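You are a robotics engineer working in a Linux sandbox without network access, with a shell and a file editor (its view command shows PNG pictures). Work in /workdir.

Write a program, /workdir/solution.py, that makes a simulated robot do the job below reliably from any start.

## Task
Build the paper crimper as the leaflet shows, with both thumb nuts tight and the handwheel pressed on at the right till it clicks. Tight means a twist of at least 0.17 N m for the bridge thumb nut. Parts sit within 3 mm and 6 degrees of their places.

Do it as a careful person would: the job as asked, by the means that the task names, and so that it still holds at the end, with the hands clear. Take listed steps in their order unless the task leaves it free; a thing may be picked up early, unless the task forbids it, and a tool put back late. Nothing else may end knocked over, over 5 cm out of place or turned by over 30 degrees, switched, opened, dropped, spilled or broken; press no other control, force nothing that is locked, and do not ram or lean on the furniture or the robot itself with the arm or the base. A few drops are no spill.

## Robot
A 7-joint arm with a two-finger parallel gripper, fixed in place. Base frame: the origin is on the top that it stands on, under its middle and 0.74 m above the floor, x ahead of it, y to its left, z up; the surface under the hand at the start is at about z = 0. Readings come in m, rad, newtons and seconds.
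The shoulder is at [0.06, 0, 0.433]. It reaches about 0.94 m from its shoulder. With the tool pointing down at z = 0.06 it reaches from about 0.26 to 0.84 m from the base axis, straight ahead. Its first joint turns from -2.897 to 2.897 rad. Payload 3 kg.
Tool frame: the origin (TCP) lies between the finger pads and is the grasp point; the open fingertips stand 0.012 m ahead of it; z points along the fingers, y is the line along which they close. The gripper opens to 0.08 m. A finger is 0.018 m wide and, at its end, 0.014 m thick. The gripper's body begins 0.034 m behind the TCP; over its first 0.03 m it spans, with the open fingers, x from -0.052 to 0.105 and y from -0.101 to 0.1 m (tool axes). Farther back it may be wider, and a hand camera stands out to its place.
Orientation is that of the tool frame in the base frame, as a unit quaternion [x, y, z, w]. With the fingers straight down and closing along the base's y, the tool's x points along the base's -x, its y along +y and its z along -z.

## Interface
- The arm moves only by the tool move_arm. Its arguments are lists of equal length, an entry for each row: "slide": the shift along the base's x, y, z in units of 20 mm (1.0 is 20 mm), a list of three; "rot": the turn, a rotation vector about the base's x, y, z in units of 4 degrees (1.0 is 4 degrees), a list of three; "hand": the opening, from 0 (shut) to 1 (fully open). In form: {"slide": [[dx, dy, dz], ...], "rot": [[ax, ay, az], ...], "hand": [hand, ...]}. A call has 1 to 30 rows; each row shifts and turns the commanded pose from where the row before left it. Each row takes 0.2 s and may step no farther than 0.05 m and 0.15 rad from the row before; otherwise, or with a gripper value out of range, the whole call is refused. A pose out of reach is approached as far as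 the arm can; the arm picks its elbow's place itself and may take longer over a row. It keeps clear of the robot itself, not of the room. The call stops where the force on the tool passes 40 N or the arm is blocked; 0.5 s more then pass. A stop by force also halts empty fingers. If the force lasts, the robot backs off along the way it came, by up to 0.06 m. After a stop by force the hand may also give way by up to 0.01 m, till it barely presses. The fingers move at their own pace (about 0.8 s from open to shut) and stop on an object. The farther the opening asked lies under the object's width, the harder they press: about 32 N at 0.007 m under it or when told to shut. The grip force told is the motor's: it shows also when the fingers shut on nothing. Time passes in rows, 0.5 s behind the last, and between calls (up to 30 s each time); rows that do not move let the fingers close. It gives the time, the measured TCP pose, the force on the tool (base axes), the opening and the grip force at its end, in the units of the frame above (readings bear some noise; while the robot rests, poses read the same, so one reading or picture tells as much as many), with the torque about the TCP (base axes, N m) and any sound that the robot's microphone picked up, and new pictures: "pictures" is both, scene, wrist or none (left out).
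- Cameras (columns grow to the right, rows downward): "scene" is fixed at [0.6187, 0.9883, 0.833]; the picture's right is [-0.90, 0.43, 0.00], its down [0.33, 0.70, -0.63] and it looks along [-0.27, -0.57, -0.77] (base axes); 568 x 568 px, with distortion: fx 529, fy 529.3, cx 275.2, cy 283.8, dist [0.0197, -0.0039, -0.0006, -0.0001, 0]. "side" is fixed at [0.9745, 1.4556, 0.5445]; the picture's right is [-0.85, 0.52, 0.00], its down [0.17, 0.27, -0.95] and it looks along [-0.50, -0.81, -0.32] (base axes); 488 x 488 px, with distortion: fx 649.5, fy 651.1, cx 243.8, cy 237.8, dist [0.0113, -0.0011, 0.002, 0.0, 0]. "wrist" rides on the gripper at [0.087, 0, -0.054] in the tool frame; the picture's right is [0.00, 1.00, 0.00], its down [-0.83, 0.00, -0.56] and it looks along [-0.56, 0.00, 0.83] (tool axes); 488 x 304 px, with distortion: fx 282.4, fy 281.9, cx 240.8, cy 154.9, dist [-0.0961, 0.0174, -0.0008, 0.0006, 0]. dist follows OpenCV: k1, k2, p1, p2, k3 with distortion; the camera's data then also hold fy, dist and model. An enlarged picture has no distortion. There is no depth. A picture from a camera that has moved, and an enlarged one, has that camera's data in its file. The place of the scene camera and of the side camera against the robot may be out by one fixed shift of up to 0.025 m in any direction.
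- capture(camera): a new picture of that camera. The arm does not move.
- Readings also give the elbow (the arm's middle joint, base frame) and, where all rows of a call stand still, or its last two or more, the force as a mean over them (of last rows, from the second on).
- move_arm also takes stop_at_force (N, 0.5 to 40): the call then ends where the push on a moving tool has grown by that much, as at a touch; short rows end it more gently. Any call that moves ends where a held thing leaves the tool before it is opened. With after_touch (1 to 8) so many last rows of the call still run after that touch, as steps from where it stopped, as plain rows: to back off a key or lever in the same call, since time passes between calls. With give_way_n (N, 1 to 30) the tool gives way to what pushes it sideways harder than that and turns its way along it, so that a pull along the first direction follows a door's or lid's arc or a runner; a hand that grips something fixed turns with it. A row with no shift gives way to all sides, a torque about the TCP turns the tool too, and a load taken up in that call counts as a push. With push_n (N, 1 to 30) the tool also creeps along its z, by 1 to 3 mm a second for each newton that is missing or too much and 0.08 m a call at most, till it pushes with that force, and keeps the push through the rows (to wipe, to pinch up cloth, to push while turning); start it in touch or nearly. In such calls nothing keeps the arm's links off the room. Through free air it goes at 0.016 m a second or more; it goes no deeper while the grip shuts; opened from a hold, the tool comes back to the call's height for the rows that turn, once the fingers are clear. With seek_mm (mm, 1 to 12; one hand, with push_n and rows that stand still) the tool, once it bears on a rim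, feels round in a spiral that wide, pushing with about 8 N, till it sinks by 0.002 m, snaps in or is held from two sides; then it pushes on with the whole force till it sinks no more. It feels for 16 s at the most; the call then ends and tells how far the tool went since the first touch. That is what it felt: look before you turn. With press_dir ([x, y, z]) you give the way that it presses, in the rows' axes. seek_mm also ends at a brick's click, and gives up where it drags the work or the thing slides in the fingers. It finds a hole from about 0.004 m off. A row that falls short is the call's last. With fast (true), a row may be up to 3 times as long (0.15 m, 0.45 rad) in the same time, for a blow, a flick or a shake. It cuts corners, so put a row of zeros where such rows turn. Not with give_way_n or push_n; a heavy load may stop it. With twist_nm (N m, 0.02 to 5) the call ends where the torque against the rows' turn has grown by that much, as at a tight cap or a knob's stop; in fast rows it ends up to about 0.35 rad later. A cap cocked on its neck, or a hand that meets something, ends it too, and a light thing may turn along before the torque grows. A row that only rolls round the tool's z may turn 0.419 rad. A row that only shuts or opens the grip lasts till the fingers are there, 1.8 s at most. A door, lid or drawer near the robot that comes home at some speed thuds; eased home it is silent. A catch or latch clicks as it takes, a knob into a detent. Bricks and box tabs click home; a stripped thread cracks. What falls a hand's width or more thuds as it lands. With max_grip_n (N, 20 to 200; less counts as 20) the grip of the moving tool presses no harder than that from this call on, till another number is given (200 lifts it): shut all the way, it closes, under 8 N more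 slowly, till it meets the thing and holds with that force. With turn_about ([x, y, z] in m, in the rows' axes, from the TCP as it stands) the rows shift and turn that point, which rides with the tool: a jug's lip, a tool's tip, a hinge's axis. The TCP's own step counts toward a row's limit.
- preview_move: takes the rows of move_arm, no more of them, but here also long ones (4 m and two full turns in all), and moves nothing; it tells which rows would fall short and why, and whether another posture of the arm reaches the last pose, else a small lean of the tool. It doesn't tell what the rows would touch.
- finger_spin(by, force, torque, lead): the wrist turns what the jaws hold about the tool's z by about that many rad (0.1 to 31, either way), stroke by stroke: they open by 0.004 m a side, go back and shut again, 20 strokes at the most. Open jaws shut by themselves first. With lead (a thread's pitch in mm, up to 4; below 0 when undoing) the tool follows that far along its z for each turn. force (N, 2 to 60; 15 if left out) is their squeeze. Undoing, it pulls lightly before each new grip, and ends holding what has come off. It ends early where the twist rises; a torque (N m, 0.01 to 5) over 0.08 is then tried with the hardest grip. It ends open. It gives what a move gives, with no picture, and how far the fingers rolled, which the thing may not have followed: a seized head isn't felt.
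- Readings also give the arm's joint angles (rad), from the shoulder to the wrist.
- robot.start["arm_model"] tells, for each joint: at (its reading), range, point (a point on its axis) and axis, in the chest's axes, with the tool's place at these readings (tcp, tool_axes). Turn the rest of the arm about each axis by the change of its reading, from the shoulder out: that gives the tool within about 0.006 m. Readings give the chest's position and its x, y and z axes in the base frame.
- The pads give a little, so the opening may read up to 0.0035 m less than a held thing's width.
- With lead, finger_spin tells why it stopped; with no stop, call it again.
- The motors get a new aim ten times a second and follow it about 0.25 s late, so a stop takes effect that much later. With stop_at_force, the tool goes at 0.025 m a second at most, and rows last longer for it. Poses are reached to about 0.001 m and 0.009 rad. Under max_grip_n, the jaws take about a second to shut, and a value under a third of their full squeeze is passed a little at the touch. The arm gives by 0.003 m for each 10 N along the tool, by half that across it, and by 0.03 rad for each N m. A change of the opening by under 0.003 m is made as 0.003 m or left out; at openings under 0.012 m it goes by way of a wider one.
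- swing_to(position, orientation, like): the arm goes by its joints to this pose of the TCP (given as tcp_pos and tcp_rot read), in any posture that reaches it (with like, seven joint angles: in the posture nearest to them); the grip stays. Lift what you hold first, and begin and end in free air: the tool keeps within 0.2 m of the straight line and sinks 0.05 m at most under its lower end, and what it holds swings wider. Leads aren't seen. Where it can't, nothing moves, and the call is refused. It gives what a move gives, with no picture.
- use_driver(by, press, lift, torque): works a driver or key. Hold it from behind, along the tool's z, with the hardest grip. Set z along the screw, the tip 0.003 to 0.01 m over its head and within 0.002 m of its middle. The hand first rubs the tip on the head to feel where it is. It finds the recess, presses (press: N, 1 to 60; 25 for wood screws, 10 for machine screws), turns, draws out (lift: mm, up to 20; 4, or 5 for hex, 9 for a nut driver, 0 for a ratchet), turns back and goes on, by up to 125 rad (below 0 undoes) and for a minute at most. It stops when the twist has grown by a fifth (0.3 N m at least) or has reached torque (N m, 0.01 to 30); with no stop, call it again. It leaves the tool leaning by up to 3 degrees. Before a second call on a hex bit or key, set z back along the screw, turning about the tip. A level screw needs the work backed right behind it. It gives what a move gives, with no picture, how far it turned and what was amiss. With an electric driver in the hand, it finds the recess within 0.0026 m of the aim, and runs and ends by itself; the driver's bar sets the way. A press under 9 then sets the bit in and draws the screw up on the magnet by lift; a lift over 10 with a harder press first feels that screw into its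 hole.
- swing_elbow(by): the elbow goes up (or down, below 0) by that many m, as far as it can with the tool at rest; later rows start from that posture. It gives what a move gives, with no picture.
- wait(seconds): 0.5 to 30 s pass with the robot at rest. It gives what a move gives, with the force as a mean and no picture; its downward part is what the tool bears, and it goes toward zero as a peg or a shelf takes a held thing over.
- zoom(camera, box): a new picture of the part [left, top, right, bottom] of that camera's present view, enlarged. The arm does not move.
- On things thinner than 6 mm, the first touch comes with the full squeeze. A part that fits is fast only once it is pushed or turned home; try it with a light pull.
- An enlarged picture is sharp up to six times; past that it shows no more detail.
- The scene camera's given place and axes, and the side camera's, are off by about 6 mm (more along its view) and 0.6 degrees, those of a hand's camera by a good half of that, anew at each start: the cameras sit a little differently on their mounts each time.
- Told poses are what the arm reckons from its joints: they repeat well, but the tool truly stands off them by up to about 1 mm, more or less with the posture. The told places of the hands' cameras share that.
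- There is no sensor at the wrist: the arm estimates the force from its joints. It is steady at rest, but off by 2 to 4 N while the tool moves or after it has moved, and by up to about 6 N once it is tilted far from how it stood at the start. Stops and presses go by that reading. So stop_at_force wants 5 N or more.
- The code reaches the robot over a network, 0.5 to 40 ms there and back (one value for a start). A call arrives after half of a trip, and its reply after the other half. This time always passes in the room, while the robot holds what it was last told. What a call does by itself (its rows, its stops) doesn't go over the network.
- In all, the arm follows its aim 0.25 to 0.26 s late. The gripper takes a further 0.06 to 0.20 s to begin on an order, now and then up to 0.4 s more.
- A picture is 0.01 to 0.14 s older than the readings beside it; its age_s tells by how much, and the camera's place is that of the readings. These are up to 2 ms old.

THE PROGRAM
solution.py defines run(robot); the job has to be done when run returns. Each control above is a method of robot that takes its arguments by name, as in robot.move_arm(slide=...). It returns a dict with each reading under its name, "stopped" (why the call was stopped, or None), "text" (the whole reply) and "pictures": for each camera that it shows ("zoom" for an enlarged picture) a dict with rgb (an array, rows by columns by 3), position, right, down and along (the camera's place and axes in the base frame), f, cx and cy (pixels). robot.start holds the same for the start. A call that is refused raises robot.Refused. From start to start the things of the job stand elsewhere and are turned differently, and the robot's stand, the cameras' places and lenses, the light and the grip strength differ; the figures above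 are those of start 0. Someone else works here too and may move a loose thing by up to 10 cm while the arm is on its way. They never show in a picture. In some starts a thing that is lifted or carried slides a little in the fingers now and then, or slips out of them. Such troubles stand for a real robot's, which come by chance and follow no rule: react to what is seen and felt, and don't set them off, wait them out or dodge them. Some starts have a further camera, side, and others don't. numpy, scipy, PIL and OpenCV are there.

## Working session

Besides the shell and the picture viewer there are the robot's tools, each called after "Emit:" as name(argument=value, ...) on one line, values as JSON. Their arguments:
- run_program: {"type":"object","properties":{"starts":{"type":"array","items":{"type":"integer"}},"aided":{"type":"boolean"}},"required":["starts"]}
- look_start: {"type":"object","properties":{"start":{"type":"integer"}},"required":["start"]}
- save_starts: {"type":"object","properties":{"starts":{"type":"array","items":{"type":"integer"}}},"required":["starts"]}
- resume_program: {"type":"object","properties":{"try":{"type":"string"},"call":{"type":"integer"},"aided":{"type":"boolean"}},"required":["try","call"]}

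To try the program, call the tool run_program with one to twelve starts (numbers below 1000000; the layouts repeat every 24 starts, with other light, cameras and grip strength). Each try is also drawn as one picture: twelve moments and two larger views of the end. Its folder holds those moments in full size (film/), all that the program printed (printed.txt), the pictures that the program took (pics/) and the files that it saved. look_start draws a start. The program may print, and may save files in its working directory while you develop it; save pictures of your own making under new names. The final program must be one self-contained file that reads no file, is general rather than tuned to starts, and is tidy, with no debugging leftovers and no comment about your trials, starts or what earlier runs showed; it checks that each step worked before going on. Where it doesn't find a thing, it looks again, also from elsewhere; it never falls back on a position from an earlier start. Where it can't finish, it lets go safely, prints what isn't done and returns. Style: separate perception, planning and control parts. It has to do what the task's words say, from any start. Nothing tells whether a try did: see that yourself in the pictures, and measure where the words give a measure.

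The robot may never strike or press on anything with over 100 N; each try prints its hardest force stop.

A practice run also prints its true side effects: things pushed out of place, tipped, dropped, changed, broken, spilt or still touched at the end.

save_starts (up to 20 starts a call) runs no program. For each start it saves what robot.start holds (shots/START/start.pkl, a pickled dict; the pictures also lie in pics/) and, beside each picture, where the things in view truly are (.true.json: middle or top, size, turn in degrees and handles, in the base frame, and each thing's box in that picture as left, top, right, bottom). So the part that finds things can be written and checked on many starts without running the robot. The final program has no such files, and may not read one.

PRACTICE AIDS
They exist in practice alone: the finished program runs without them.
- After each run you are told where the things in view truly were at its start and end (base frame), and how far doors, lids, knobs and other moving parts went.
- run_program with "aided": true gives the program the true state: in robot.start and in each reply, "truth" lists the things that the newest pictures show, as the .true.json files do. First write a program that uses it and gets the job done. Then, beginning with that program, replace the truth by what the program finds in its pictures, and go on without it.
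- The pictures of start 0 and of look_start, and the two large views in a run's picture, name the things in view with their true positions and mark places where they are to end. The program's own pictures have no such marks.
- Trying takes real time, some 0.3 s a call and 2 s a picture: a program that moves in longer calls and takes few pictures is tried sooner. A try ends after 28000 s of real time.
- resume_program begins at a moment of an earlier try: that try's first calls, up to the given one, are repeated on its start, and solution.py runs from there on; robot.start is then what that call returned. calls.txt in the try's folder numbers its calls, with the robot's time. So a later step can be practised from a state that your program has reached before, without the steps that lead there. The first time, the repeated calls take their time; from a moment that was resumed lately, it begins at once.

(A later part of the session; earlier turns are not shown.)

```bash
cd /workdir && cat src/f_planning.py
```

```text
# ================================================================================================
# Planning: reach, clearance, grips and routes
# ================================================================================================

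STAND_OFF = 0.06          # from here the hand takes its last look at a part, and closes in
LIFT = 0.025
ARM_ROOM = 7 * MM         # between the arm's links and anything else
FIRST_TURN = 3.8          # rad by which a nut is turned onto its stud before it is let go


class Kinematics:
    """The arm's joints, from the model that the robot tells."""
    GIRTHS = np.array([0.07] * 8 + [0.051] * 2)     # the arm's radius round its skeleton's points

    def __init__(self, start):
        model, chest = start["arm_model"], pose(start["chest position"])
        self.readings = np.array(model["at"])
        self.points, self.axes = carry(chest, np.array(model["point"])), unit(np.array(model["axis"]))
        self.tool = chest @ from_axes(model["tcp"], *model["tool_axes"])
        self.low, self.high = (np.array(model["range"]) + (0.07, -0.07)).T
        self.low[3] = 0.51                        # the elbow stays bent,
        self.low[2], self.high[2] = -0.8, 0.8     # and nearly over the line from shoulder to hand

    def forward(self, joints):
        """For each row of joint angles: the tool's pose, and the places and axes of the joints."""
        link = np.tile(np.eye(4), (len(joints), 1, 1))
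        points, axes = [], []
        for angles, point, axis in zip((joints - self.readings).T, self.points, self.axes):
            points.append(link[:, :3, :3] @ point + link[:, :3, 3])
            axes.append(link[:, :3, :3] @ axis)
            link[:, :3, :3] = link[:, :3, :3] @ Rotation.from_rotvec(np.outer(angles, axis)).as_matrix()
            link[:, :3, 3] = points[-1] - link[:, :3, :3] @ point
        return link @ self.tool, np.stack(points, 1), np.stack(axes, 1)

    def skeleton(self, joints):
        """For each posture, points that run along the inside of the elbow and the forearm."""
        _, points, axes = self.forward(joints)
        elbow, wrist = points[:, 3], points[:, 5]
        behind = [start + axis * ((elbow - start) * axis).sum(1, keepdims=True)
                  for start, axis in ((points[:, 1], axes[:, 2]), (wrist, axes[:, 4]))]
        beside = [elbow + side * 0.05 * axes[:, 3] for side in SIDES]
        forearm = np.linspace(behind[1], wrist, 5)
        bulge = forearm[3:] + 0.08 * axes[:, 5]
        return np.stack([behind[0], *beside, *forearm, *bulge], axis=1)

    def outward(self, places):
        """The level vector from the first joint's axis to each place."""
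        return (places - self.points[0]) * (1, 1, 0)

    def solve(self, tools, seeds=None, rounds=32):
        """Joint angles for the tool poses, and how much each strains the arm: inf out of reach."""
        joints = np.zeros((len(tools), 7)) + ([0, 0.5, 0, 1.9, 0, 0.8, 0] if seeds is None else seeds)
        if seeds is None:
            joints[:, 0] = np.radians(heading(self.outward(tools[:, :3, 3]).T))
            roll = joints[:, 0] - np.radians(heading(tools[:, :3, 1].T) - 90)
            lowest = (self.low[6] + self.high[6]) / 2 - np.pi
            joints[:, 6] = (roll - lowest) % (2 * np.pi) + lowest
        joints = np.clip(joints, self.low, self.high)
        scale = np.repeat([1, 0.3], 3)
        for remaining in range(rounds, 0, -1):
            reached, points, axes = self.forward(joints)
            errors = difference(reached, tools) * scale
            rates = np.concatenate([np.cross(axes, reached[:, None, :3, 3] - points), axes], 2) * scale
            relief = -0.2 * joints * (0, 0, 1, 0, 1, 0, 0) * (remaining > 10)
            steps = damped_steps(rates, errors, relief)
            free = ~((joints <= self.low) & (steps < 0) | (joints >= self.high) & (steps > 0))
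            steps = damped_steps(rates * free[..., None], errors, relief * free)
            steps /= np.maximum(np.abs(steps).max(1, keepdims=True) / 0.4, 1)
            joints = np.clip(joints + steps, self.low, self.high)
        slack = np.minimum(joints - self.low, self.high - joints)
        strain = 1.5 * (ramp(slack, 0.4, 0) ** 2).sum(1) + 0.5 * (joints[:, [2, 4]] ** 2).sum(1)
        return joints, np.where(np.linalg.norm(errors, axis=1) < 0.5 * MM, strain, np.inf)


def damped_steps(rates, errors, relief):
    """The joint steps nearest to relief that undo the errors."""
    errors = errors - np.einsum("nji,nj->ni", rates, relief)
    normal = np.swapaxes(rates, 1, 2) @ rates + 1e-4 * np.eye(6)
    return (rates @ np.linalg.solve(normal, errors[..., None]))[..., 0] + relief


@dataclass
class Grips:
    """Ways to hold a thing: tool poses in its own frame. A family shares one orientation."""
    tools: np.ndarray
    widths: np.ndarray
    costs: np.ndarray
    families: np.ndarray

    def __getitem__(self, chosen):
        return Grips(self.tools[chosen], self.widths[chosen], self.costs[chosen], self.families[chosen])

    def __len__(self):
        return len(self.costs)

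    @staticmethod
    def only(in_hand, width):
        return Grips(inverse(in_hand)[None], np.array([width]), np.zeros(1), np.zeros(1, int))

    def best_of_families(self, costs):
        order = np.argsort(costs)
        order = order[np.isfinite(costs[order])]
        return order[np.sort(np.unique(self.families[order], return_index=True)[1])]


@cache
def grips_of(kind):
    """All grips that put enough of the pads on a kind's faces."""
    waist = np.array(kind.waist) * MM
    offsets = grid(spread(20 * MM, 5 * MM), [0], np.arange(0, -28 * MM, -MM))
    steps = spread(0.05, MM)
    parts = []
    for axis, width in kind.widths.items():
        closing = np.eye(3)[axis]
        face = grid(steps, steps) @ [np.cross(closing, UP), UP]
        girth = np.zeros(3) if kind.spindle is None else np.cross(kind.spindle, closing)
        face = waist + face[np.abs(face @ girth) < 1e-6]
        face = face[kind.shape.within(face + closing * (width / 2 - 0.6) * MM).any(1)]
        for side, pitch in itertools.product(SIDES, range(0, 360, 10)):
            base = from_axes(waist, np.cross(UP, side * closing), side * closing, -UP) @ turned(AXIS_Y, pitch)
            touching = True
            for rim in (face + 4 * MM * girth, face - 4 * MM * girth):
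                x, _, z = np.moveaxis(carry(inverse(base), rim) - offsets[:, None], 2, 0)
                touching = touching & (np.abs(x) < PAD_HALF) & (z > -8 * MM) & (z < FINGERTIP - MM / 2)
            tools = np.array([base @ pose(offset) for offset in offsets])
            parts.append((tools, np.full(len(tools), width * MM), touching.sum(1), np.full(len(tools), len(parts))))
    tools, widths, contacts, families = map(np.concatenate, zip(*parts))
    shares = contacts / np.array([contacts[widths == width].max() for width in widths[::len(offsets)]]).repeat(len(offsets))
    offsets = np.tile(offsets, (len(parts), 1))
    costs = 1.5 * (1 - shares + np.abs(offsets[:, 0]) / min(kind.shape.radius, 0.04)) - 15 * offsets[:, 2]
    grips = Grips(tools, widths, costs, families)[shares > 0.25]
    return grips[PALM_BOXES.gap(grips.tools, kind.boxes, 3 * MM) > 2 * MM]


def spins(kind, placing, span):
    """The poses of a round thing that differ by a turn about its axis alone."""
    if kind.spindle is None:
        return [placing]
    return [placing @ turned(kind.spindle, angle) for angle in range(0, span, 15)]


@cache
def landings(kind, tipping):
    """Poses in which a kind may be let go on the mat, each with the pose in which it settles.

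    Without tipping it is let go upright; with it, also in other rests and tilted out of them."""
    rests = [twin for up in kind.rests[:None if tipping else 1]
             for twin in kind.alike(lying(kind, up, 0, MAT_TOP))]
    if tipping and kind.spindle is not None:
        rests += [rest @ turned(kind.spindle, 180) for rest in rests]
    pairs = [(rest, rest) for rest in rests]
    centre = kind.shape.filling.mean(0)
    for rest, axis, degrees in itertools.product(rests * tipping, kind.widths, (-48, -35, -20, -10, 10, 20, 35, 48)):
        turn = rest[:3, axis] * np.radians(degrees)
        shares = np.linspace(0, 1 + 6 / abs(degrees), 9)
        ups = [about_middle(kind, rest, share * turn)[2, :3] for share in shares]
        if abs(turn[2]) < 0.01 and (np.diff([kind.depth(up) + centre @ up for up in ups]) > 0).all():
            release = about_middle(kind, rest, turn)
            release[2, 3] = MAT_TOP + kind.depth(release[2, :3])
            pairs.append((release, rest))
    return pairs


@dataclass
class Pick:
    tool: np.ndarray
    width: float
    in_hand: np.ndarray       # the thing in the tool frame
    cost: float

    @property
    def stand_off(self):
        return self.tool @ pose((0, 0, -STAND_OFF))

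    @property
    def lifted(self):
        return shifted(self.tool, UP * LIFT)


@dataclass
class Route:
    rise: list                # tool poses, straight up
    swings: list              # tool poses and their postures, to go to by the joints
    fall: list                # tool poses, straight down


class Planner:
    def __init__(self, start, world):
        self.kinematics, self.world = Kinematics(start), world
        self.least_height = 0.1       # for crossing the bench; raised once the arm has met something
        self.failures = []            # tool poses at which a pick has failed

    # -- Routes ----------------------------------------------------------------------------------

    def clearance(self, tools, boxes, obstacles, enough):
        """The gap between what the arm carries and the obstacles or the mat, for each pose."""
        return np.minimum(boxes.gap(tools, obstacles, enough), boxes.lowest(tools) - MAT_TOP)

    def elbow_room(self, postures, obstacles):
        """For each posture, how far the arm's links are from the obstacles and the mat."""
        points = self.kinematics.skeleton(postures)
        distances = np.minimum(obstacles.distances(points).min(2), points[..., 2] - MAT_TOP)
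        return (distances - self.kinematics.GIRTHS).min(1)

    def ladder(self, tool, joints):
        """Poses and postures that rise from these, away from the near or far end of the reach."""
        rises = np.arange(15) * 0.03
        outward = self.kinematics.outward(tool[:3, 3])
        radius = np.linalg.norm(outward)
        shifts = np.clip(np.clip(radius, 0.33, 0.68) - radius, -0.4 * rises, 0.8 * rises)
        rungs = np.array([shifted(tool, rise * UP + shift * unit(outward)) for rise, shift in zip(rises, shifts)])
        postures, strain = self.kinematics.solve(rungs, joints, 10)
        count = 1 + np.isfinite(strain[1:]).cumprod().sum()
        return rungs[:count], postures[:count]

    def swings(self, start, end):
        """Postures that divide a straight line of the joints so that no part of it bulges much."""
        for count in range(1, 6):
            postures = np.linspace(start, end, 8 * count + 1)
            places = self.kinematics.forward(postures)[0][:, :3, 3]
            pieces = [places[first:first + 9] for first in range(0, 8 * count, 8)]
            if all(np.linalg.norm(piece - np.linspace(piece[0], piece[-1], 9), axis=1).max() < 0.12
                   and piece[:, 2].min() > piece[[0, -1], 2].min() - 0.03 for piece in pieces):
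                break
        return postures[8::8]

    def route(self, joints, goal, boxes):
        """The lowest clear way from this posture to a tool pose, or None."""
        goal_joints, strain = self.kinematics.solve(goal[None])
        obstacles = self.world.obstacles()
        if not np.isfinite(strain[0]) or self.elbow_room(goal_joints, obstacles)[0] < ARM_ROOM:
            return None
        start = self.kinematics.forward(joints[None])[0][0]
        ladders = self.ladder(start, joints), self.ladder(goal, goal_joints[0])
        at_ends = self.clearance(np.array([start, goal]), boxes, obstacles, 0.03) - 2 * MM
        elbow_room = self.elbow_room(np.array([joints, goal_joints[0]]), obstacles).min() - 5 * MM
        lowest = max(min(start[2, 3], goal[2, 3]) - 0.01, self.least_height)
        for room, height in itertools.product((0.025, 0.005), np.arange(lowest, 0.5, 0.03)):
            (rise, up), (fall, down) = ([part[:np.searchsorted(ladder[0][:, 2, 3], height) + 1] for part in ladder]
                                        for ladder in ladders)
            across = np.linspace(up[-1], down[-1], int(np.abs(up[-1] - down[-1]).max() / 0.04) + 2)
            postures = np.vstack([across, up, (up[1:] + up[:-1]) / 2, down, (down[1:] + down[:-1]) / 2])
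            tools = self.kinematics.forward(postures)[0]
            from_ends = np.linalg.norm(tools[:, None, :3, 3] - [start[:3, 3], goal[:3, 3]], axis=2)
            needed = np.minimum((at_ends + 6 * room * from_ends).min(1), room)
            needed[:len(across)] = np.maximum(needed[:len(across)], 0.012)
            if ((self.clearance(tools, boxes, obstacles, 0.03) >= needed).all()
                    and self.elbow_room(postures, obstacles).min() > min(elbow_room, ARM_ROOM + room)):
                swings = self.swings(up[-1], down[-1])
                ends = [*self.kinematics.forward(swings)[0][:-1], fall[-1]]
                return Route(list(rise[1:]), list(zip(ends, swings)), list(fall[-2::-1]))
        return None

    def parking(self, joints, eye):
        """Tool poses in which the arm hides little of the mat from a fixed camera, the best first."""
        tools = np.array([turned(UP, bearing) @ pose((radius, 0, height)) @ POINTING_DOWN
                          for bearing in range(-120, 121, 15) for radius in (0.42, 0.55) for height in (0.36, 0.48)])
        postures, strain = self.kinematics.solve(tools)
        hands = (tools[:, None] @ PALM_BOXES.poses)[..., :3, 3]
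        bulk = np.concatenate([self.kinematics.skeleton(postures), hands, tools[:, None, :3, 3]], axis=1)
        rays = unit(np.insert(spots_on(self.world.mat, 0.08, 0.04), 2, 0, axis=1) - eye)
        misses = np.linalg.norm(np.cross((bulk - eye)[:, :, None], rays), axis=-1).min(1)
        costs = strain + 20 * (misses < 0.11).mean(1) + 0.3 * np.abs(postures - joints)[:, :4].max(1)
        roomy = hand_boxes(FULL_OPENING).gap(tools, self.world.obstacles(), 0.1) > 0.06
        return [tools[index] for index in np.argsort(costs) if roomy[index]]

    def viewpoints(self, joints, boxes, mount, thing, distance, pitches=(20, 0, 35)):
        """Tool poses from which the wrist camera sees a thing, the handiest first."""
        tools, costs = [], []
        for yaw, pitch, stretch in itertools.product(range(0, 360, 20), pitches, (1, 1.3, 1.7)):
            tool = turned(UP, yaw) @ POINTING_DOWN @ turned(AXIS_Y, pitch)
            aim = carry(tool @ mount, UP * distance * stretch)
            tools.append(shifted(tool, thing.middle - aim))
            costs.append(0.3 * pitches.index(pitch) + 1.5 * (stretch - 1))
        tools = np.array(tools)
        postures, strain = self.kinematics.solve(tools)
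        gaps = self.clearance(tools, boxes, self.world.obstacles(), 0.04)
        costs += strain + 0.3 * np.abs(postures - joints).max(1) + np.where(gaps < 0.025, np.inf, 0)
        filling, blockers = carry(thing.pose, thing.kind.shape.filling), self.world.blockers(thing)
        for index in np.flatnonzero(np.isfinite(costs)):
            costs[index] += 5 * (1 - unhidden(filling, (tools[index] @ mount)[:3, 3], blockers).mean())
        return [tools[index] for index in np.argsort(costs) if np.isfinite(costs[index])]

    # -- Grips -----------------------------------------------------------------------------------

    def handling(self, placings, grips, obstacles, least, roomy):
        """What it costs to hold a thing at each placing with each grip: inf where it can't be."""
        tools = np.array(placings)[:, None] @ grips.tools
        lean, roll = 1 + tools[..., 2, 2], tools[..., 2, 1] ** 2
        costs = np.where((lean < 0.6) & (roll < 0.52), 3 * lean + 5 * roll, np.inf)
        mat = MAT.boxes.grown(np.array([3, 3, 0]) * MM).placed(self.world.mat)
        for width in np.unique(grips.widths):
            hand = hand_boxes(width + PLAY)
            rows, columns = np.nonzero(np.isfinite(costs) & (grips.widths == width))
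            held = tools[rows, columns]
            above = np.minimum(hand.lowest(held), hand.gap(held, mat, 4 * MM))
            gaps = np.full(len(held), -1.0)
            gaps[above > 1.5 * MM] = hand.gap(held[above > 1.5 * MM], obstacles, roomy)
            costs[rows, columns] += np.where(gaps < least, np.inf, ramp(gaps, roomy, least)
                                             + 0.3 * ramp(above, 3.5 * MM, 1.5 * MM))
        rows, columns = np.nonzero(np.isfinite(costs))
        if len(rows):
            _, leaders, members = np.unique(grips.families[columns] * len(tools) + rows,
                                            return_index=True, return_inverse=True)
            seeds = self.kinematics.solve(tools[rows, columns][leaders])[0]
            room = self.elbow_room(seeds, obstacles)
            cramped = np.where(room < ARM_ROOM, np.inf, 3 * ramp(room, 0.035, ARM_ROOM))
            strain = self.kinematics.solve(tools[rows, columns], seeds[members], 7)[1]
            costs[rows, columns] += strain + cramped[members]
        return costs

    def passable(self, stations, boxes, obstacles, least):
        """Whether the tool can go straight from each of these poses to the next."""
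        tools = np.array([stations[0]] + [tool for start, end in zip(stations, stations[1:])
                                          for tool in between(start, end, 0.01)])
        first, strain = self.kinematics.solve(tools[:1])
        if not np.isfinite(strain[0]) or boxes.gap(tools, obstacles, 0.01).min() < least:
            return False
        postures, strain = self.kinematics.solve(tools, first[0])
        return np.isfinite(strain).all() and self.elbow_room(postures, obstacles).min() > ARM_ROOM

    def picks(self, thing, grips, onward):
        """Picks of a thing, the best first; onward gives what each grip costs after the pick."""
        placings = spins(thing.kind, straightened(thing.kind, thing.pose), 180)
        obstacles = self.world.obstacles(thing)
        costs = self.handling(placings, grips, obstacles, 1.5 * MM, 8 * MM) + grips.costs
        usable = np.isfinite(costs).any(0)
        if not usable.any():
            return
        grips, costs = grips[usable], costs[:, usable]
        costs = costs + onward(grips)
        tools = np.array(placings)[:, None] @ grips.tools
        for failure in self.failures:
            costs[np.abs((tools - failure) * (1, 1, 1, 15)).max((2, 3)) < 0.45] = np.inf
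        options = [(costs[row, column], row, column) for row in range(len(placings))
                   for column in grips.best_of_families(costs[row])]
        for cost, row, column in sorted(options)[:25]:
            pick = Pick(placings[row] @ grips.tools[column], grips.widths[column],
                        inverse(grips.tools[column]), cost)
            if self.passable([pick.stand_off, pick.tool, pick.lifted], hand_boxes(pick.width + PLAY),
                             obstacles, 0):
                yield pick

    def seat_costs(self, step, grips, least):
        """The ways in which a part can sit in its seat, and what each grip costs for each."""
        kind = step.kind
        seats = [spun for seat in kind.alike(step.seat) for spun in spins(kind, seat, 360)]
        placings = [self.world.frame.pose @ step.stations(seat)[-1] for seat in seats]
        costs = self.handling(placings, grips, self.world.obstacles(), least, 4 * MM)
        costs[:, np.abs(grips.tools[:, next(iter(kind.widths)), 1]) < 0.7] = np.inf
        if kind is NUT:           # it is turned about the tool's own axis
            nuts = inverse(grips.tools)
            costs[:, (np.abs(nuts[:, 2, 2]) < 0.996) | (np.abs(nuts[:, 0, 3]) > 4 * MM)] = np.inf
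        if kind is WHEEL:         # with the camera over the bridge, the shaft is hidden from it
            costs += 1.5 * (grips.tools[:, 0, 0] < 0)
        return seats, costs

    def seating(self, step, in_hand, width, joints=None, least=-0.4 * MM):
        """The best way for a held part to sit in its seat, or None if the grip allows none."""
        seats, costs = self.seat_costs(step, Grips.only(in_hand, width), least)
        frame, costs = self.world.frame.pose, costs[:, 0]
        if joints is not None:
            postures = self.kinematics.solve(frame @ np.array(seats) @ inverse(in_hand))[0]
            wound_up = (self.kinematics.low[6] + self.kinematics.high[6] - FIRST_TURN) / 2
            costs += (3 * np.abs(postures[:, 6] - wound_up) if step.kind is NUT
                      else 0.3 * np.abs(postures - joints).max(1))
        for index in np.argsort(costs)[:min(np.isfinite(costs).sum(), 4)]:
            way = [frame @ station @ inverse(in_hand) for station in step.stations(seats[index])]
            if self.passable(way, hand_boxes(width), self.world.obstacles(), least):
                return seats[index]
        return None

    def direct_picks(self, thing, step):
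        """Picks with which the part goes straight into its seat."""
        def onward(grips):
            with self.world.without([thing]):
                return self.seat_costs(step, grips, 0.6 * MM)[1].min(0)

        for pick in self.picks(thing, grips_of(thing.kind), onward):
            with self.world.without([thing]):
                seat = self.seating(step, pick.in_hand, pick.width, least=0.5 * MM)
            if seat is not None:
                yield pick

    # -- Putting a part down, to grip it anew ------------------------------------------------------

    def resting_places(self, kind, near, apart_from):
        """A few bare places on the mat, well within reach."""
        places = np.column_stack([self.world.bare[:, :2], np.full(len(self.world.bare), 0.02)])
        obstacles = self.world.obstacles(apart_from)
        radii = np.linalg.norm(self.kinematics.outward(places), axis=1)
        tall = Boxes(obstacles.poses, obstacles.halves + (0, 0, 0.04))
        costs = (3 * ramp(self.world.bare[:, 2], kind.shape.radius + 0.025, kind.shape.radius - 0.015)
                 + 3 * ramp(tall.distances(places).min(1), kind.shape.radius + 0.06, kind.shape.radius)
                 + 20 * np.maximum(np.abs(radii - 0.48) - 0.13, 0) + np.linalg.norm(places - near, axis=1))
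        chosen = []
        for place in places[np.argsort(costs)]:
            if len(chosen) < 3 and all(np.linalg.norm(place - other) > 0.08 for other in chosen):
                chosen.append(place)
        return [place * (1, 1, 0) for place in chosen]

    def rest_costs(self, thing, grips, tipping, height=0):
        """Landings of a part on the mat (see landings), and what each grip costs for each."""
        kind, pairs, extras = thing.kind, [], []
        places = self.resting_places(kind, thing.middle, thing)[:2 if tipping else 3]
        for rank, place in enumerate(places):
            for yaw, (release, rest) in itertools.product(range(0, 360, 45 if tipping else 30),
                                                          landings(kind, tipping)):
                pairs.append(pose(place) @ turned(UP, yaw) @ np.array([release, rest]))
                extras.append(0.4 * rank + kind.tilt(rest) / 20 + apart(release, rest)[1] / 20)
        if not pairs:
            raise Setback("no bare place is seen on the mat")
        pairs, obstacles = np.array(pairs), self.world.obstacles(thing)
        extras += np.where(kind.boxes.gap(pairs[:, 0], obstacles, 0.01) < 8 * MM, np.inf, 0)
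        costs = self.handling(shifted(pairs[:, 0], UP * height), grips, obstacles, 4 * MM, 0.02)
        return pairs, costs + extras[:, None]

    def restings(self, thing, in_hand, width, tipping, height=0):
        """The best few landings of a held part."""
        pairs, costs = self.rest_costs(thing, Grips.only(in_hand, width), tipping, height)
        return pairs[np.argsort(costs[:, 0])[:min(np.isfinite(costs).sum(), 8)]]

    def useful_restings(self, thing, in_hand, width, tipping):
        """Landings after which a held part is more upright or can be gripped for its seat."""
        kind = thing.kind
        for release, rest in self.restings(thing, in_hand, width, tipping):
            with self.world.without([thing]):
                useful = (kind.tilt(rest) < kind.tilt(thing.pose) - 25
                          or any(self.direct_picks(Thing(kind, rest), self.world.steps_left(kind)[0])))
            if useful:
                yield release, rest

    def ways_to_put_down(self, thing, in_hand, width):
        """Useful landings of a held part, then others, then those that leave it a little drop."""
        for tipping in (False, True):
            yield from self.useful_restings(thing, in_hand, width, tipping)
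        for height in (0, 5 * MM, 20 * MM):
            yield from map(tuple, self.restings(thing, in_hand, width, True, height))

    def staging_picks(self, thing):
        """Picks with which the part can be put down in a better place, or a better way up."""
        def onward(grips):
            costs = np.full(len(grips), np.inf)
            firsts = grips.best_of_families(grips.costs)
            costs[firsts] = self.rest_costs(thing, grips[firsts], tipping)[1].min(0)
            return costs

        for tipping in (False, True):
            for pick in itertools.islice(self.picks(thing, grips_of(thing.kind), onward), 6):
                if any(self.useful_restings(thing, pick.in_hand, pick.width, tipping)):
                    yield pick

    def useful_picks(self, thing, step):
        yield from itertools.islice(self.direct_picks(thing, step), 8)
        yield from self.staging_picks(thing)

    def hindrance(self, thing, step):
        """The loose neighbour that has to go before a thing can be gripped, or None."""
        near = self.world.neighbours(thing, 0.2)
        for gone in [[other] for other in near] + [near] * (len(near) > 1):
            with self.world.without(gone):
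                if any(self.useful_picks(thing, step)):
                    return gone[0]
        return None
```

```bash
cd /workdir && cat src/h_scout.py
```

```text
# ================================================================================================
# Looking: perception that moves the arm
# ================================================================================================

SURE = 0.5                # the quality or support from which a close fit is believed


class Scout:
    """Brings the cameras to bear, and keeps what is known of the bench up to date."""

    def __init__(self, robot, pilot):
        self.pilot, self.arm, self.world, self.planner = pilot, pilot.arm, pilot.world, pilot.planner
        self.eyes = Eyes(robot, self.arm.tool)

    def blockers(self, apart_from=None):
        tool, held = self.arm.tool, self.pilot.held
        blockers = self.world.blockers(apart_from)
        blockers += [(FINGER_BODY, tool @ finger) for finger in finger_poses(self.arm.opening)]
        if held not in (None, apart_from):
            blockers.append((held.kind.shape, tool @ held.pose))
        return blockers

    def close_up(self, points, margin):
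        return self.eyes.close_up(self.arm.tool, points, margin)

    def park(self):
        """Takes the arm out of the scene camera's way, and clear of the work."""
        eye = self.eyes.lenses["scene"]["position"]
        self.pilot.travel(*self.planner.parking(self.arm.joints, np.array(eye)))

    def viewpoints(self, thing, distance):
        return self.planner.viewpoints(self.arm.joints, self.pilot.boxes(), self.eyes.mount, thing, distance)

    def circle(self, thing, distance, count):
        """Shows a thing to the wrist camera from up to count sides, with a pause at each."""
        visited = []
        for tool in self.viewpoints(thing, distance)[:50]:
            fresh = len(visited) < count and all(apart(tool, other)[1] > 50 for other in visited)
            if fresh and self.pilot.try_travel(tool):
                visited.append(tool)
                yield tool

    # -- The cameras and the frame -----------------------------------------------------------------

    def prepare(self):
        """Finds the bench, the frame and the parts, and learns how the cameras really sit."""
        world = self.world
        if world.mat is not None:
            self.park()
        first = self.eyes.whole("scene")
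        world.read_bench(first)
        self.spot_frame(first, 0.03)
        first_seen = world.frame.pose
        if not any(world.read_frame(self.eyes.whole("wrist"), spots_around(world.frame.middle, 0.13, FRAME), 3 * MM)
                   for _ in self.circle(world.frame, 0.32, 3)):
            raise Setback("the frame isn't found")
        self.calibrate_wrist()
        self.park()
        whole, sharp = self.calibrate_scene(first_seen)
        world.read_bench(whole)
        world.read_all_parts(sharp)
        world.read_bare_places(sharp)

    def spot_frame(self, view, doubt):
        if not self.world.read_frame(view, spots_on(self.world.mat, 0.12, search_step(FRAME)), doubt):
            raise Setback("the frame isn't seen")

    def confirm_frame(self):
        """Asks the scene camera whether the frame has been moved, and if so where to."""
        known = self.world.frame
        self.park()
        self.spot_frame(self.eyes.whole("scene"), 3 * MM)
        distance, angle = apart(known.pose, self.world.frame.pose)
        if distance < 6 * MM and angle < 4:
            self.world.frame = known

    def measure_frame(self):
        """Looks where the frame stands exactly, and tells whether that could be made out."""
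        frame = self.world.frame
        view = self.close_up(frame.corners, 0)
        prior = stiffness((3, 3, 0.4), (0.15, 0.15, 1.5))
        found = refit_frame(view, frame.kind, frame.pose, prior, self.blockers(frame), 3 * MM + frame.doubt)
        seen = found.support > 0.45 and found.seen > 0.15
        if seen:
            frame.pose, frame.doubt = found.pose, 0.0
        return seen

    def calibrate_wrist(self):
        """Learns how the wrist camera really sits, from looks at the frame from several sides."""
        frame = self.world.frame
        choices = self.viewpoints(frame, 0.23)[:45]
        chosen = choices[:1]
        while 0 < len(chosen) < 6:
            chosen.append(max(choices, key=lambda tool: min(apart(tool, other)[1] for other in chosen)))
        rolls = self.planner.kinematics.solve(np.array(chosen))[0][:, 6]
        order = np.argsort(rolls * np.sign(rolls.mean() - self.arm.joints[6]))
        shots = [(self.close_up(frame.corners, 0.01), self.blockers(frame))
                 for index in order if self.pilot.try_travel(chosen[index])]
        correction, frame.pose = calibrate_on_frame(shots, frame.pose)
        self.eyes.corrections["wrist"] = self.eyes.corrections["wrist"] @ correction
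        frame.doubt = 0.0

    def scene_views(self):
        """The scene camera's picture, as it comes and sharpened over the mat."""
        whole = self.eyes.whole("scene")
        spots = np.insert(spots_on(self.world.mat, 0.06, 0.02), 2, 0.02, axis=1)
        return whole, self.eyes.mosaic("scene", whole, spots)

    def calibrate_scene(self, first_seen):
        """Learns how the scene camera really sits, from the frame and the mat. Gives its views."""
        whole, sharp = self.scene_views()
        free = stiffness((50, 50, 50), (2, 2, 2))
        frame, mat = catch_frame(sharp, first_seen, []), find_mat(whole)
        if frame.quality < 0.4 or mat is None:
            raise Setback("the frame isn't where it was")
        sightings = [(sharp, 0, frame), (whole, 1, fit([whole], MAT, mat, free, slack=0.02))]
        things = [(self.world.frame.pose, stiffness((0.5, 0.5, 0.5), (0.1, 0.1, 0.3))),
                  (mat, stiffness((100, 100, 0.3), (0.05, 0.05, 5)))]
        correction, _ = calibrate(sightings, things, stiffness((20, 20, 20), (0.7, 0.7, 0.7)), (1e-4, 1e-4))
        self.eyes.corrections["scene"] = self.eyes.corrections["scene"] @ correction
        sharp.camera = whole.camera = whole.camera @ correction
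        return whole, sharp

    # -- The parts -------------------------------------------------------------------------------

    def survey(self):
        self.park()
        sharp = self.scene_views()[1]
        self.world.read_all_parts(sharp)
        self.world.read_bare_places(sharp)

    def look_further(self, kind):
        """Looks for parts of a kind in ever more thorough ways, with a pause after each."""
        world, lost_at = self.world, self.world.stray
        if lost_at is None:
            yield
            lost_at = world.frame.middle if world.stray is None else world.stray
        self.survey()
        yield
        world.ruled_out.clear()
        places = carry(world.mat, grid(spread(0.44, 0.22), spread(0.18, 0.18), [0]))
        places = [world.frame.pose[:3, 3], *places]
        for place in sorted(places, key=lambda place: np.linalg.norm((place - lost_at)[:2])):
            on_frame = np.linalg.norm((place - world.frame.middle)[:2]) < 0.03
            target = world.frame if on_frame else Thing(kind, pose(place + 0.02 * UP))
            for _ in self.circle(target, 0.3, 3 if on_frame else 1):
                view = self.eyes.whole("wrist")
                world.read_parts(view, kind, spots_around(place, 0.2, kind))
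                if on_frame:
                    world.read_parts(view, kind, spots_around(place, 0.1, kind), MAT_TOP + FRAME_FLOOR)
                yield

    def locate(self, kind):
        """Finds a part of this kind. Gives it, and a close view of it."""
        for _ in self.look_further(kind):
            for thing in self.world.leads(kind):
                view = self.inspect(thing)
                if view is not None:
                    return thing, view
        raise Setback(f"no {kind.name} is found")

    def inspect(self, thing):
        """Looks closely at a loose part. Gives the view, or None if the part isn't there."""
        kind, floors = thing.kind, self.world.floors(thing)
        for _ in self.circle(thing, max(0.17, 2.8 * kind.shape.radius), 2):
            view, blockers = self.close_up(thing.corners, 0.03), self.blockers(thing)
            found = identify(view, kind, thing.pose, floors, blockers)
            if found.quality > SURE and found.seen > 0.5:
                thing.pose, thing.doubt = found.pose, 0.0
                return view
        self.world.rule_out(thing)
        return None

    def review(self, thing, view):
        """Looks at an inspected part once more from where the hand is, and refines its pose."""
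        kind, floors, blockers = thing.kind, self.world.floors(thing), self.blockers(thing)
        views = [view, self.close_up(thing.corners, 0.012)]
        found = refit_loose(views, kind, thing.pose, floors, blockers)
        found = best_of(kind, [found, *reversals(views, kind, found, floors, blockers)])
        if agreement(views[1:], kind, found.pose, blockers)[0] < 0.4:
            raise Setback(f"the {kind.name} isn't where it was")
        thing.pose = found.pose

    def measure_held(self):
        """Looks how the part sits in the jaws. Tells whether what shows of it could be made out."""
        held, tool = self.pilot.held, self.arm.tool
        view, blockers = self.close_up(carry(tool, held.corners), 8 * MM), self.blockers(held)
        if agreement([view], held.kind, tool @ held.pose, blockers)[3] < 0.35:
            return True
        found = refit_held(view, held.kind, tool, held.pose, blockers)
        if found.quality > 0.35:
            held.pose = inverse(tool) @ found.pose
        return found.quality > 0.35

    def seat_gap(self, step):
        """Looks how far a step's part is from its seat: inf unless it is as good as set in.

        A part that sticks farther up counts as a loose one from then on."""
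        world = self.world
        part = Thing(step.kind, world.frame.pose @ step.seat)
        allowed = (2.5 + step.short * (step.kind is NUT)) * MM
        stuck = []
        for _ in itertools.chain([None], self.circle(part, 0.17, 3)):
            view = self.close_up(part.corners, 0.015)
            found = refit_seated(view, step, world.frame.pose, self.blockers())
            if found.quality > SURE and found.seen > 0.25:
                distance, angle = step.kind.mismatch(found.pose, part.pose)
                if distance < allowed and angle < 5:
                    return distance
                stuck.append(Thing(step.kind, found.pose, 2.0))
        world.loose += [thing for thing in stuck[-1:] if not any(map(thing.overlaps, world.loose))]
        return np.inf
```

```bash
cd /workdir && cat src/i_job.py; cat dev/tail.py dev/drop.py
```

```text
# ================================================================================================
# The job
# ================================================================================================

ATTEMPTS = 12
NUT_TWIST = 0.3           # N m: well over what is asked for, as the arm feels a twist roughly
NUT_PROOFS = (0.3, 0.25, 0.2)     # a weak grip slips on the nut before it reaches the first
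WHEEL_PUSH = 22           # N at the most


class Builder:
    """Does the leaflet's steps, looking before and after each move that matters."""

    def __init__(self, robot):
        self.arm, self.world = Arm(robot), World()
        self.planner = Planner(robot.start, self.world)
        self.pilot = Pilot(self.arm, self.world, self.planner)
        self.scout = Scout(robot, self.pilot)
        self.offered = False      # whether the present step's part may be in its seat

    # -- Taking parts up and putting them down -----------------------------------------------------

    def approach(self, thing, view, plan):
        """Goes to the stand-off of one of the picks that plan gives, and gives that pick or None."""
        kind = thing.kind
        for _ in range(3):
            pick = next((pick for pick in plan(thing) if self.pilot.try_travel(pick.stand_off)
                         and self.arm.can_reach(pick.tool, pick.lifted)), None)
            if pick is None:
                return None
            self.scout.review(thing, view)
            placing = kind.nearest(straightened(kind, thing.pose), pick.tool @ pick.in_hand)
            refined = replace(pick, tool=placing @ inverse(pick.in_hand))
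            distance, angle = apart(pick.tool, refined.tool)
            if distance < 2 * MM and angle < 3:
                return refined
        raise Setback(f"the {kind.name} can't be made out well enough")

    def take(self, thing, pick):
        """From the stand-off: closes in, grips and lifts."""
        arm, kind = self.arm, thing.kind
        arm.grip(pick.width + PLAY)
        arrived = (arm.glide(pick.tool @ pose((0, 0, -0.035)), stop_at_force=15)
                   and arm.glide(pick.tool, step=5 * MM, stop_at_force=9))
        if arrived:
            arm.settle(pick.tool)
            arm.grip(0)
        if not arrived or not -4.5 * MM < arm.opening - pick.width < 1.5 * MM:
            self.planner.failures.append(pick.tool)
            self.world.stray = thing.middle
            arm.grip(min(max(arm.opening, pick.width) + PLAY, FULL_OPENING))
            arm.glide(pick.stand_off)
            raise Setback(f"the jaws didn't get round the {kind.name}")
        self.world.loose.remove(thing)
        self.pilot.held, self.pilot.width = Thing(kind, pick.in_hand), pick.width
        self.pilot.check(arm.glide(pick.lifted, step=6 * MM))

    def let_go(self):
        self.arm.grip(self.pilot.width + PLAY)
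        self.pilot.held = None

    def put_down(self):
        """Sets the held part on a bare place of the mat, if it can so that it is gripped better."""
        arm, held, width = self.arm, self.pilot.held, self.pilot.width
        self.scout.measure_held()
        here = Thing(held.kind, arm.tool @ held.pose)
        for release, rest in self.planner.ways_to_put_down(here, held.pose, width):
            tool = release @ inverse(held.pose)
            if self.pilot.try_travel(shifted(tool, UP * 0.03)):
                break
        else:
            self.pilot.rise()
            raise Setback(f"there is no place for the {held.kind.name}")
        self.scout.measure_held()
        placing = tool @ held.pose
        height = placing[2, 3] - held.kind.depth(placing[2, :3]) - MAT_TOP
        arm.glide(shifted(tool, -UP * (height + 0.7 * MM)), step=2 * MM, stop_at_force=7)
        self.pilot.check()
        self.let_go()
        self.offered = False
        self.world.loose.append(Thing(held.kind, rest, 2.0, 3 * MM))
        self.pilot.retreat()

    def clear_away(self, thing):
        """Moves a part that is in the way, unless a close look is needed first or it can't be."""
        was_doubtful, view = thing.doubt, self.scout.inspect(thing)
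        if view is None or was_doubtful:
            return True
        pick = self.approach(thing, view, self.planner.staging_picks)
        if pick is not None:
            self.take(thing, pick)
            self.put_down()
        return pick is not None

    def fetch(self, step):
        """Gets the step's part into the jaws, with a grip that lets it go into its seat."""
        planner = self.planner
        for _ in range(6):
            thing, view = self.scout.locate(step.kind)
            pick = self.approach(thing, view, lambda part: planner.useful_picks(part, step))
            if pick is not None:
                self.take(thing, pick)
                if planner.seating(step, pick.in_hand, pick.width, least=0.5 * MM) is not None:
                    return
                self.put_down()
            elif (other := planner.hindrance(thing, step)) is None or not self.clear_away(other):
                break
        thing.quality /= 2
        planner.failures.clear()
        raise Setback(f"the {step.kind.name} can't be gripped")

    # -- Setting parts in ------------------------------------------------------------------------

    def aim(self, station):
        """The tool pose that puts the held part at this pose in the frame."""
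        return self.world.frame.pose @ station @ inverse(self.pilot.held.pose)

    def stations(self, step, in_hand):
        """The way into its seat of a part that is held so."""
        seat = self.planner.seating(step, in_hand, self.pilot.width, self.arm.joints)
        if seat is None:
            raise Setback(f"the {step.kind.name} needs another grip")
        return step.stations(seat)

    def check_grip(self, step):
        """Looks at the held part, and makes sure that the grip still does for its seat."""
        held, before = self.pilot.held, self.pilot.held.pose
        if not self.scout.measure_held():
            raise Setback(f"the {held.kind.name} can't be made out in the jaws")
        distance, angle = apart(before, held.pose)
        if distance > 1.5 * MM or angle > 2:
            self.stations(step, held.pose)

    def line_up(self, step, station):
        """Brings the held part to a pose in the frame, by sight."""
        for _ in range(4):
            self.check_grip(step)
            self.scout.measure_frame()
            distance, angle = apart(self.aim(station), self.arm.tool)
            self.pilot.check(self.arm.settle(self.aim(station)))
            if distance < 1.5 * MM and angle < 1.5:
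                return
        raise Setback(f"the {step.kind.name} doesn't keep still in the jaws")

    def bring(self, step):
        """Takes the held part to the first halt on its way. Gives the stations of that way."""
        for last_try in (False, True):
            stations = self.stations(step, self.pilot.held.pose)
            self.pilot.travel(self.aim(stations[0]))
            if self.scout.measure_frame() or last_try:
                return stations
            self.scout.confirm_frame()

    def set_in(self, step):
        """Brings the held part over the frame and feels it into its place."""
        arm = self.arm
        *halts, end = self.bring(step)
        self.check_grip(step)
        way_out = [self.aim(halt) for halt in halts[::-1]]
        try:
            self.offered = True
            self.pilot.check(arm.glide(*way_out[::-1], stop_at_force=20))
            for _ in range(2):
                self.line_up(step, halts[-1])
                if self.enter(step, end):
                    return
                self.pilot.check(arm.glide(self.aim(halts[-1]), step=4 * MM))
            raise Setback(f"the {step.kind.name} jams")
        except Setback:
            arm.glide(*[tool for tool in way_out if tool[2, 3] > arm.tool[2, 3] - 5 * MM], stop_at_force=30)
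            raise

    def enter(self, step, end):
        """Slides the held part along the last of its way. Tells whether it got there."""
        arm, goal = self.arm, self.aim(end)
        inward = -self.world.frame.pose[:3, :3] @ step.outward
        leeway = 5 * MM if step.kind is WHEEL else 1.8 * MM
        arm.heard = ""
        arm.glide(goal, step=1.6 * MM, stop_at_force=8 if step.kind is NUT else 14)
        self.pilot.check()
        if difference(arm.tool, goal)[:3] @ inward > leeway:
            arm.seek(inward)
            self.pilot.check()
        there = difference(arm.tool, goal)[:3] @ inward < leeway and apart(arm.tool, goal)[0] < 9 * MM
        return there and (step.kind is not WHEEL or self.press_on(inward))

    def press_on(self, inward):
        """Presses the held wheel a little harder each time. Tells whether it clicked."""
        arm = self.arm
        start, pushed = arm.tool[:3, 3], 0.0
        while "snap" not in arm.heard and pushed < 0.02 and -arm.force @ inward < WHEEL_PUSH:
            pushed += 1.4 * MM
            if not arm.push(inward * 1.4 * MM):
                break
        else:
            arm.push(inward * ((arm.tool[:3, 3] - start) @ inward - pushed))
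        return "snap" in arm.heard

    def start_thread(self, step):
        """Gives the held nut its first turn, about its stud."""
        stud = self.world.frame.pose @ step.seat
        turns = [pose(-UP * THREAD_PITCH * angle / (2 * np.pi), -UP * angle)
                 for angle in np.linspace(0, FIRST_TURN, 28)[1:]]
        self.arm.follow([stud @ turn @ inverse(stud) @ self.arm.tool for turn in turns],
                        twist_nm=1.5 * NUT_TWIST)

    def withdraw(self, step):
        """Lets go, and takes the hand back along the step's way."""
        self.let_go()
        way = (step.way[::-1] - step.outward * step.short) @ self.world.frame.pose[:3, :3].T * MM
        self.pilot.check(self.arm.glide(*[shifted(self.arm.tool, shift) for shift in way]))

    def install(self, step):
        """Sets the held part in and lets it go. Where that fails, puts it down to grip it anew."""
        try:
            self.set_in(step)
        except Setback:
            if self.pilot.held is not None:
                self.put_down()
            raise
        if step.kind is NUT:
            self.start_thread(step)
        self.withdraw(step)

    # -- Tightening a nut --------------------------------------------------------------------------

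    def turn_down(self, angle):
        """Turns a nut by this angle at the most. Tells whether it then withstands a twist."""
        for _ in range(3):
            if self.arm.spin(angle / 3, NUT_TWIST):
                break
        return any(self.arm.spin(1.0, twist) for twist in NUT_PROOFS)

    def tighten(self, step, gap):
        """Screws down a nut that stands this far above its seat, and proves its twist."""
        arm = self.arm
        deep_grip = pose((0, 0, FINGERTIP + 2.3 * MM)) @ POINTING_DOWN
        self.pilot.width = NUT.widths[1] * MM
        self.let_go()
        nut = shifted(self.stations(step, deep_grip)[-1], UP * (gap - step.short * MM))
        grip = self.world.frame.pose @ nut @ inverse(deep_grip)
        self.pilot.travel(shifted(grip, UP * 0.035))
        try:
            self.pilot.check(arm.glide(grip, step=5 * MM, stop_at_force=9) and arm.settle(grip))
            proven = self.turn_down(2 * np.pi * (gap + 1.2 * MM) / THREAD_PITCH)
        finally:
            self.withdraw(step)
        if not proven or self.scout.seat_gap(step) > 2 * MM:
            raise Setback("the thumb nut isn't tight")

    # -- The whole -------------------------------------------------------------------------------

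    def do(self, step):
        """One attempt at a step, from whatever the attempt before it has left."""
        if self.pilot.held is not None:
            self.put_down()
        gap = self.scout.seat_gap(step) if self.offered else np.inf
        if gap == np.inf:
            self.offered = False
            self.fetch(step)
            self.install(step)
            gap = self.scout.seat_gap(step)
        if gap == np.inf:
            self.offered, self.world.stray = False, self.world.frame.middle
            raise Setback(f"the {step.kind.name} isn't in its seat")
        if step.kind is NUT:
            self.tighten(step, gap)
        if step.kind is WHEEL and "snap" not in self.arm.heard:
            raise Setback("the handwheel hasn't clicked")
        self.offered = False
        self.world.note_step_done()

    def build(self):
        persist(self.scout.prepare)
        for step in STEPS:
            persist(self.do, step)

    def finish(self):
        """Leaves the hand empty and clear of the work."""
        if self.pilot.held is not None:
            self.put_down()
        if self.world.mat is not None:
            self.scout.park()


def persist(action, *arguments):
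    """Tries an action again after any setback, and gives up after the last attempt."""
    for _ in range(ATTEMPTS):
        try:
            return action(*arguments)
        except Exception as setback:
            print(f"Setback: {setback}.")
    raise Setback("too many setbacks")


def run(robot):
    builder = Builder(robot)
    with suppress(Setback):
        builder.build()
    with suppress(Setback):
        persist(builder.finish)
    left = [step.kind.name for step in STEPS[builder.world.done:]]
    print(f"Not done: {', '.join(left)}." if left else "The paper crimper is built.")


# ---------------- DEV ONLY ----------------
import pickle, time, sys, os, traceback
KN = {k.name: k for k in PART_KINDS + [FRAME, MAT]}
class _Pick(pickle.Pickler):
    def persistent_id(s, o):
        if isinstance(o, Kind): return ('k', o.name) if KN[o.name] is o else ('a', next(n for n in range(12) if assembly(n) is o))
        if isinstance(o, Step): return ('s', STEPS.index(o))
        if isinstance(o, Spy): return ('r', 0)
        if isinstance(o, type) and o.__name__ in globals() and globals()[o.__name__] is o: return ('c', o.__name__)
        if isinstance(o, Body):
            for n, k in KN.items():
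                if k.shape is o: return ('b', n)
            for n, v in globals().items():
                if v is o: return ('c', n)
            return ('as', next(n for n in range(12) if assembly(n).shape is o))
    def reducer_override(s, o):
        if isinstance(o, View): return View, (o.rgb, o.camera, o.focal, o.centre, o.mat_colour)
        return NotImplemented
class _Unpick(pickle.Unpickler):
    def persistent_load(s, p):
        return {'k': lambda n: KN[n], 's': lambda i: STEPS[i], 'r': lambda _: SPY[0], 'c': lambda n: globals()[n], 'b': lambda n: KN[n].shape, 'a': assembly, 'as': lambda n: assembly(n).shape}[p[0]](p[1])
def dump(o, f):
    with open(f, 'wb') as h: _Pick(h).dump(o)
def undump(f):
    with open(f, 'rb') as h: return _Unpick(h).load()
SPY = [None]; SW = []; FITS = []
class Spy:
    def __init__(s, r): s.r = r; s.start = r.start; s.Refused = r.Refused; s.n = 0; s.log = []; s.truth = r.start.get('truth'); s.t = 0; s.q = np.array(r.start['joint angles'])
    def __getattr__(s, name):
        def call(**kw):
            s.n += 1
            try: o = getattr(s.r, name)(**kw)
            except s.Refused as e:
                print(f'  #{s.n} REFUSED {name} {e}'); s.log.append((name, kw, str(e))); raise
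            s.log.append((name, kw, {k: v for k, v in o.items() if k != 'pictures'}))
            if o.get('truth'): s.truth = o['truth']
            if name == 'swing_to': SW.append((round(o['time_s'] - s.t, 1), round(np.abs(np.array(o['joint angles']) - s.q).max(), 2), round(np.abs(np.array(o['joint angles']) - kw['like']).max(), 2)))
            s.t = o.get('time_s', s.t); s.q = np.array(o.get('joint angles', s.q))
            extra = [l for l in o['text'].split('\n') if not any(l.strip().startswith(k) for k in ('time_s', 'tcp_', 'ft_', 'gripper_w', 'grasp_f', 'joint', 'elbow', 'chest', 'mean force', 'every row', 'hardest', 'stops so far', 'joints allow', 'stopped'))]
            if name not in ('zoom', 'capture') and (extra or o['stopped']):
                print(f"  #{s.n} {name} {({k: v for k, v in kw.items() if k not in ('slide', 'rot', 'hand', 'pictures', 'position', 'like', 'orientation')})} z{o.get('tcp_pos', [0]*3)[2]} f{o.get('ft_force')} w{o.get('gripper_width')} {('tz%s q7 %s' % (o['ft_torque'][2], o['joint angles'][6])) if 'twist_nm' in kw else ''} {str(o['stopped']).replace('stopped in ', '')[:42]} {' '.join(extra)[:300]}")
            return o
        return call
def _wrap_fit(name):
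    f = globals()[name]
    def g(*a, **k):
        t0 = time.time(); r = f(*a, **k)
        views = a[0] if isinstance(a[0], list) else [a[0]]
        kind = a[1].kind if name == 'refit_seated' else a[1]
        ref = a[2] @ a[1].seat if name == 'refit_seated' else a[2] @ a[3] if name == 'refit_held' else a[2]
        axes = a[2] if name in ('refit_held', 'refit_seated') else np.eye(4)
        d = difference(ref, r.pose); d[:3] = carry(r.pose, kind.shape.middle) - carry(ref, kind.shape.middle)
        d = np.r_[d[:3] @ axes[:3, :3] * 1e3, np.degrees(d[3:] @ axes[:3, :3])]
        print(f"  #{SPY[0].n} [{len(FITS)}] {name[6:]} {kind.name.split()[-1]} q{r.quality:.2f} (s{r.support:.2f} c{r.colour:.2f} v{r.seen:.2f} e{r.explained:.0f}) d{' '.join(f'{x:.1f}' for x in d)}" + (f" at {np.round(carry(r.pose, kind.shape.middle) * 1e3, 1)}" + f" up{np.round(r.pose[2, :3], 1)}" if name == 'refit_loose' else ''))
        blockers = [x for x in a if isinstance(x, list) and x and isinstance(x[0], tuple)]
        FITS.append((name, views, kind, r.pose, blockers[0] if blockers else [], a))
        return r
    globals()[name] = g
IDS = []
_identify = identify
def identify(*a):
    r = _identify(*a); kind = a[1]; m = carry(r.pose, kind.shape.middle); tr = ''
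    if SPY[0].truth:
        ts = [t for t in SPY[0].truth if kind.name.split()[-1] in t['name'].split()[-1] and kind.name.split()[-2:][0] in t['name']]
        if ts:
            t = min(ts, key=lambda t: np.linalg.norm(m - t['centre'])); tr = f"truth off {np.round((m - t['centre']) * 1e3)} tilt {t.get('tilt')} yaw {t.get('yaw')}"
    print(f"  #{SPY[0].n} ID{len(IDS)} {kind.name} q{r.quality:.2f} up{np.round(r.pose[2, :3], 1)} hd{heading(r.pose[:3, 0]):.0f} {tr}")
    IDS.append((a, r.pose, SPY[0].truth)); return r
def calib_report(b):
    sc = [1e3] * 3 + [57.3] * 3
    print('  calib wrist', np.round(difference(np.eye(4), b.eyes.corrections['wrist']) * sc, 2), 'scene', np.round(difference(np.eye(4), b.eyes.corrections['scene']) * sc, 1), 'frame', np.round(b.world.frame.middle * 1e3, 1), round(heading(b.world.frame.pose[:3, 0]), 1))
for _n in ('refit_frame', 'refit_loose', 'refit_held', 'refit_seated'): _wrap_fit(_n)
def _wrap_method(name, show=lambda *a: ''):
    cls = Builder if hasattr(Builder, name) else Scout
    f = getattr(cls, name)
    def g(self, *a, **k):
        print(f"#{SPY[0].n} t{SPY[0].t:.0f} {name} {show(self, *a)}")
        if name == 'do' and a[0] is STEPS[0]: calib_report(self.scout)
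        if name in ('do', 'tighten', 'enter'): dump((self, name, a), f'state_{SPY[0].n}.pkl')
        try: return f(self, *a, **k)
        except Setback: raise
        except Exception:
            if name in ('do', 'prepare', 'finish'): print(' ' + traceback.format_exc().replace('\n', '\n '))
            raise
    setattr(cls, name, g)
def desc(T): return f"p{np.degrees(np.arcsin(T[2,0])):.0f} r{np.degrees(np.arcsin(T[2,1])):.0f}"
_wrap_method('do', lambda s, st: f'===== {STEPS.index(st)} {st.kind.name}')
_wrap_method('take', lambda s, th, p, *r: f"{th.kind.name} {desc(p.tool)} w{p.width*1e3:.0f} {np.round(carry(p.in_hand, np.array(th.kind.waist) * MM)[::2] * 1e3)} c{p.cost:.1f}")
for _n in ('put_down', 'survey', 'confirm_frame', 'tighten', 'enter', 'prepare', 'finish'): _wrap_method(_n)
_run = run
def run(robot):
    SPY[0] = Spy(robot); t0 = time.time(); out = sys.stdout; sys.stdout = open('dev.txt', 'w', buffering=1)
    try: DEV(SPY[0])
    except BaseException as e: print(' ' + traceback.format_exc().replace('\n', '\n ')); print('EXC', repr(e))
    print('calls', SPY[0].n, 'sim', SPY[0].t, 'cpu', round(time.process_time()), 'wall', round(time.time() - t0))
    sys.stdout.close(); sys.stdout = out
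    print(''.join(l[:150] for l in open('dev.txt') if l[0] not in ' #')[-900:])
    pickle.dump(SW, open('sw.pkl', 'wb')); dump(FITS, 'fits.pkl'); dump(IDS, 'ids.pkl'); pickle.dump(SPY[0].log, open('log.pkl', 'wb'))
def DEV(robot): _run(robot)
def resumed(robot, path):
    b, name, a = undump(path); b.arm.read(robot.start); print('resumed', name); return b, name, a
import random
def DEV(robot):
    rnd = random.Random(int(abs(robot.start['tcp_pos'][0]) * 1e4) + SEED)
    left = {k: 1 for k in PART_KINDS if rnd.random() < CHANCE}
    _swing = Arm.swing; B = [None]
    _init = Builder.__init__
    def init(s, r): _init(s, r); B[0] = s
    Builder.__init__ = init
    def swing(arm, tool, joints):
        p = B[0].pilot
        if p.held is not None and left.get(p.held.kind):
            left[p.held.kind] -= 1
            share = rnd.choice([0, 0.15, 0.3, 0.5, 0.7])
            q = arm.joints + (joints - arm.joints) * share; K = B[0].planner.kinematics
            if share: _swing(arm, K.forward(q[None])[0][0], q)
            nxt = K.forward((q + (joints - q) * 0.2)[None])[0][0]
            d = unit(nxt[:3, 3] - arm.tool[:3, 3]) * rnd.choice([0.002, 0.01, 0.02])
            print(f"DROP {p.held.kind.name} at {np.round(arm.tool[:3, 3], 3)} share {share} v{np.linalg.norm(d) * 5:.2f}")
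            arm.asked = min(p.width + 0.012, 0.08); arm.move(np.tile([*d, 0, 0, 0], (3, 1))); arm.grip(0)
            arm.stopped = 'left the tool'
            return True
        return _swing(arm, tool, joints)
    Arm.swing = swing
    _run(robot)
SEED, CHANCE = 1, 0.6
```

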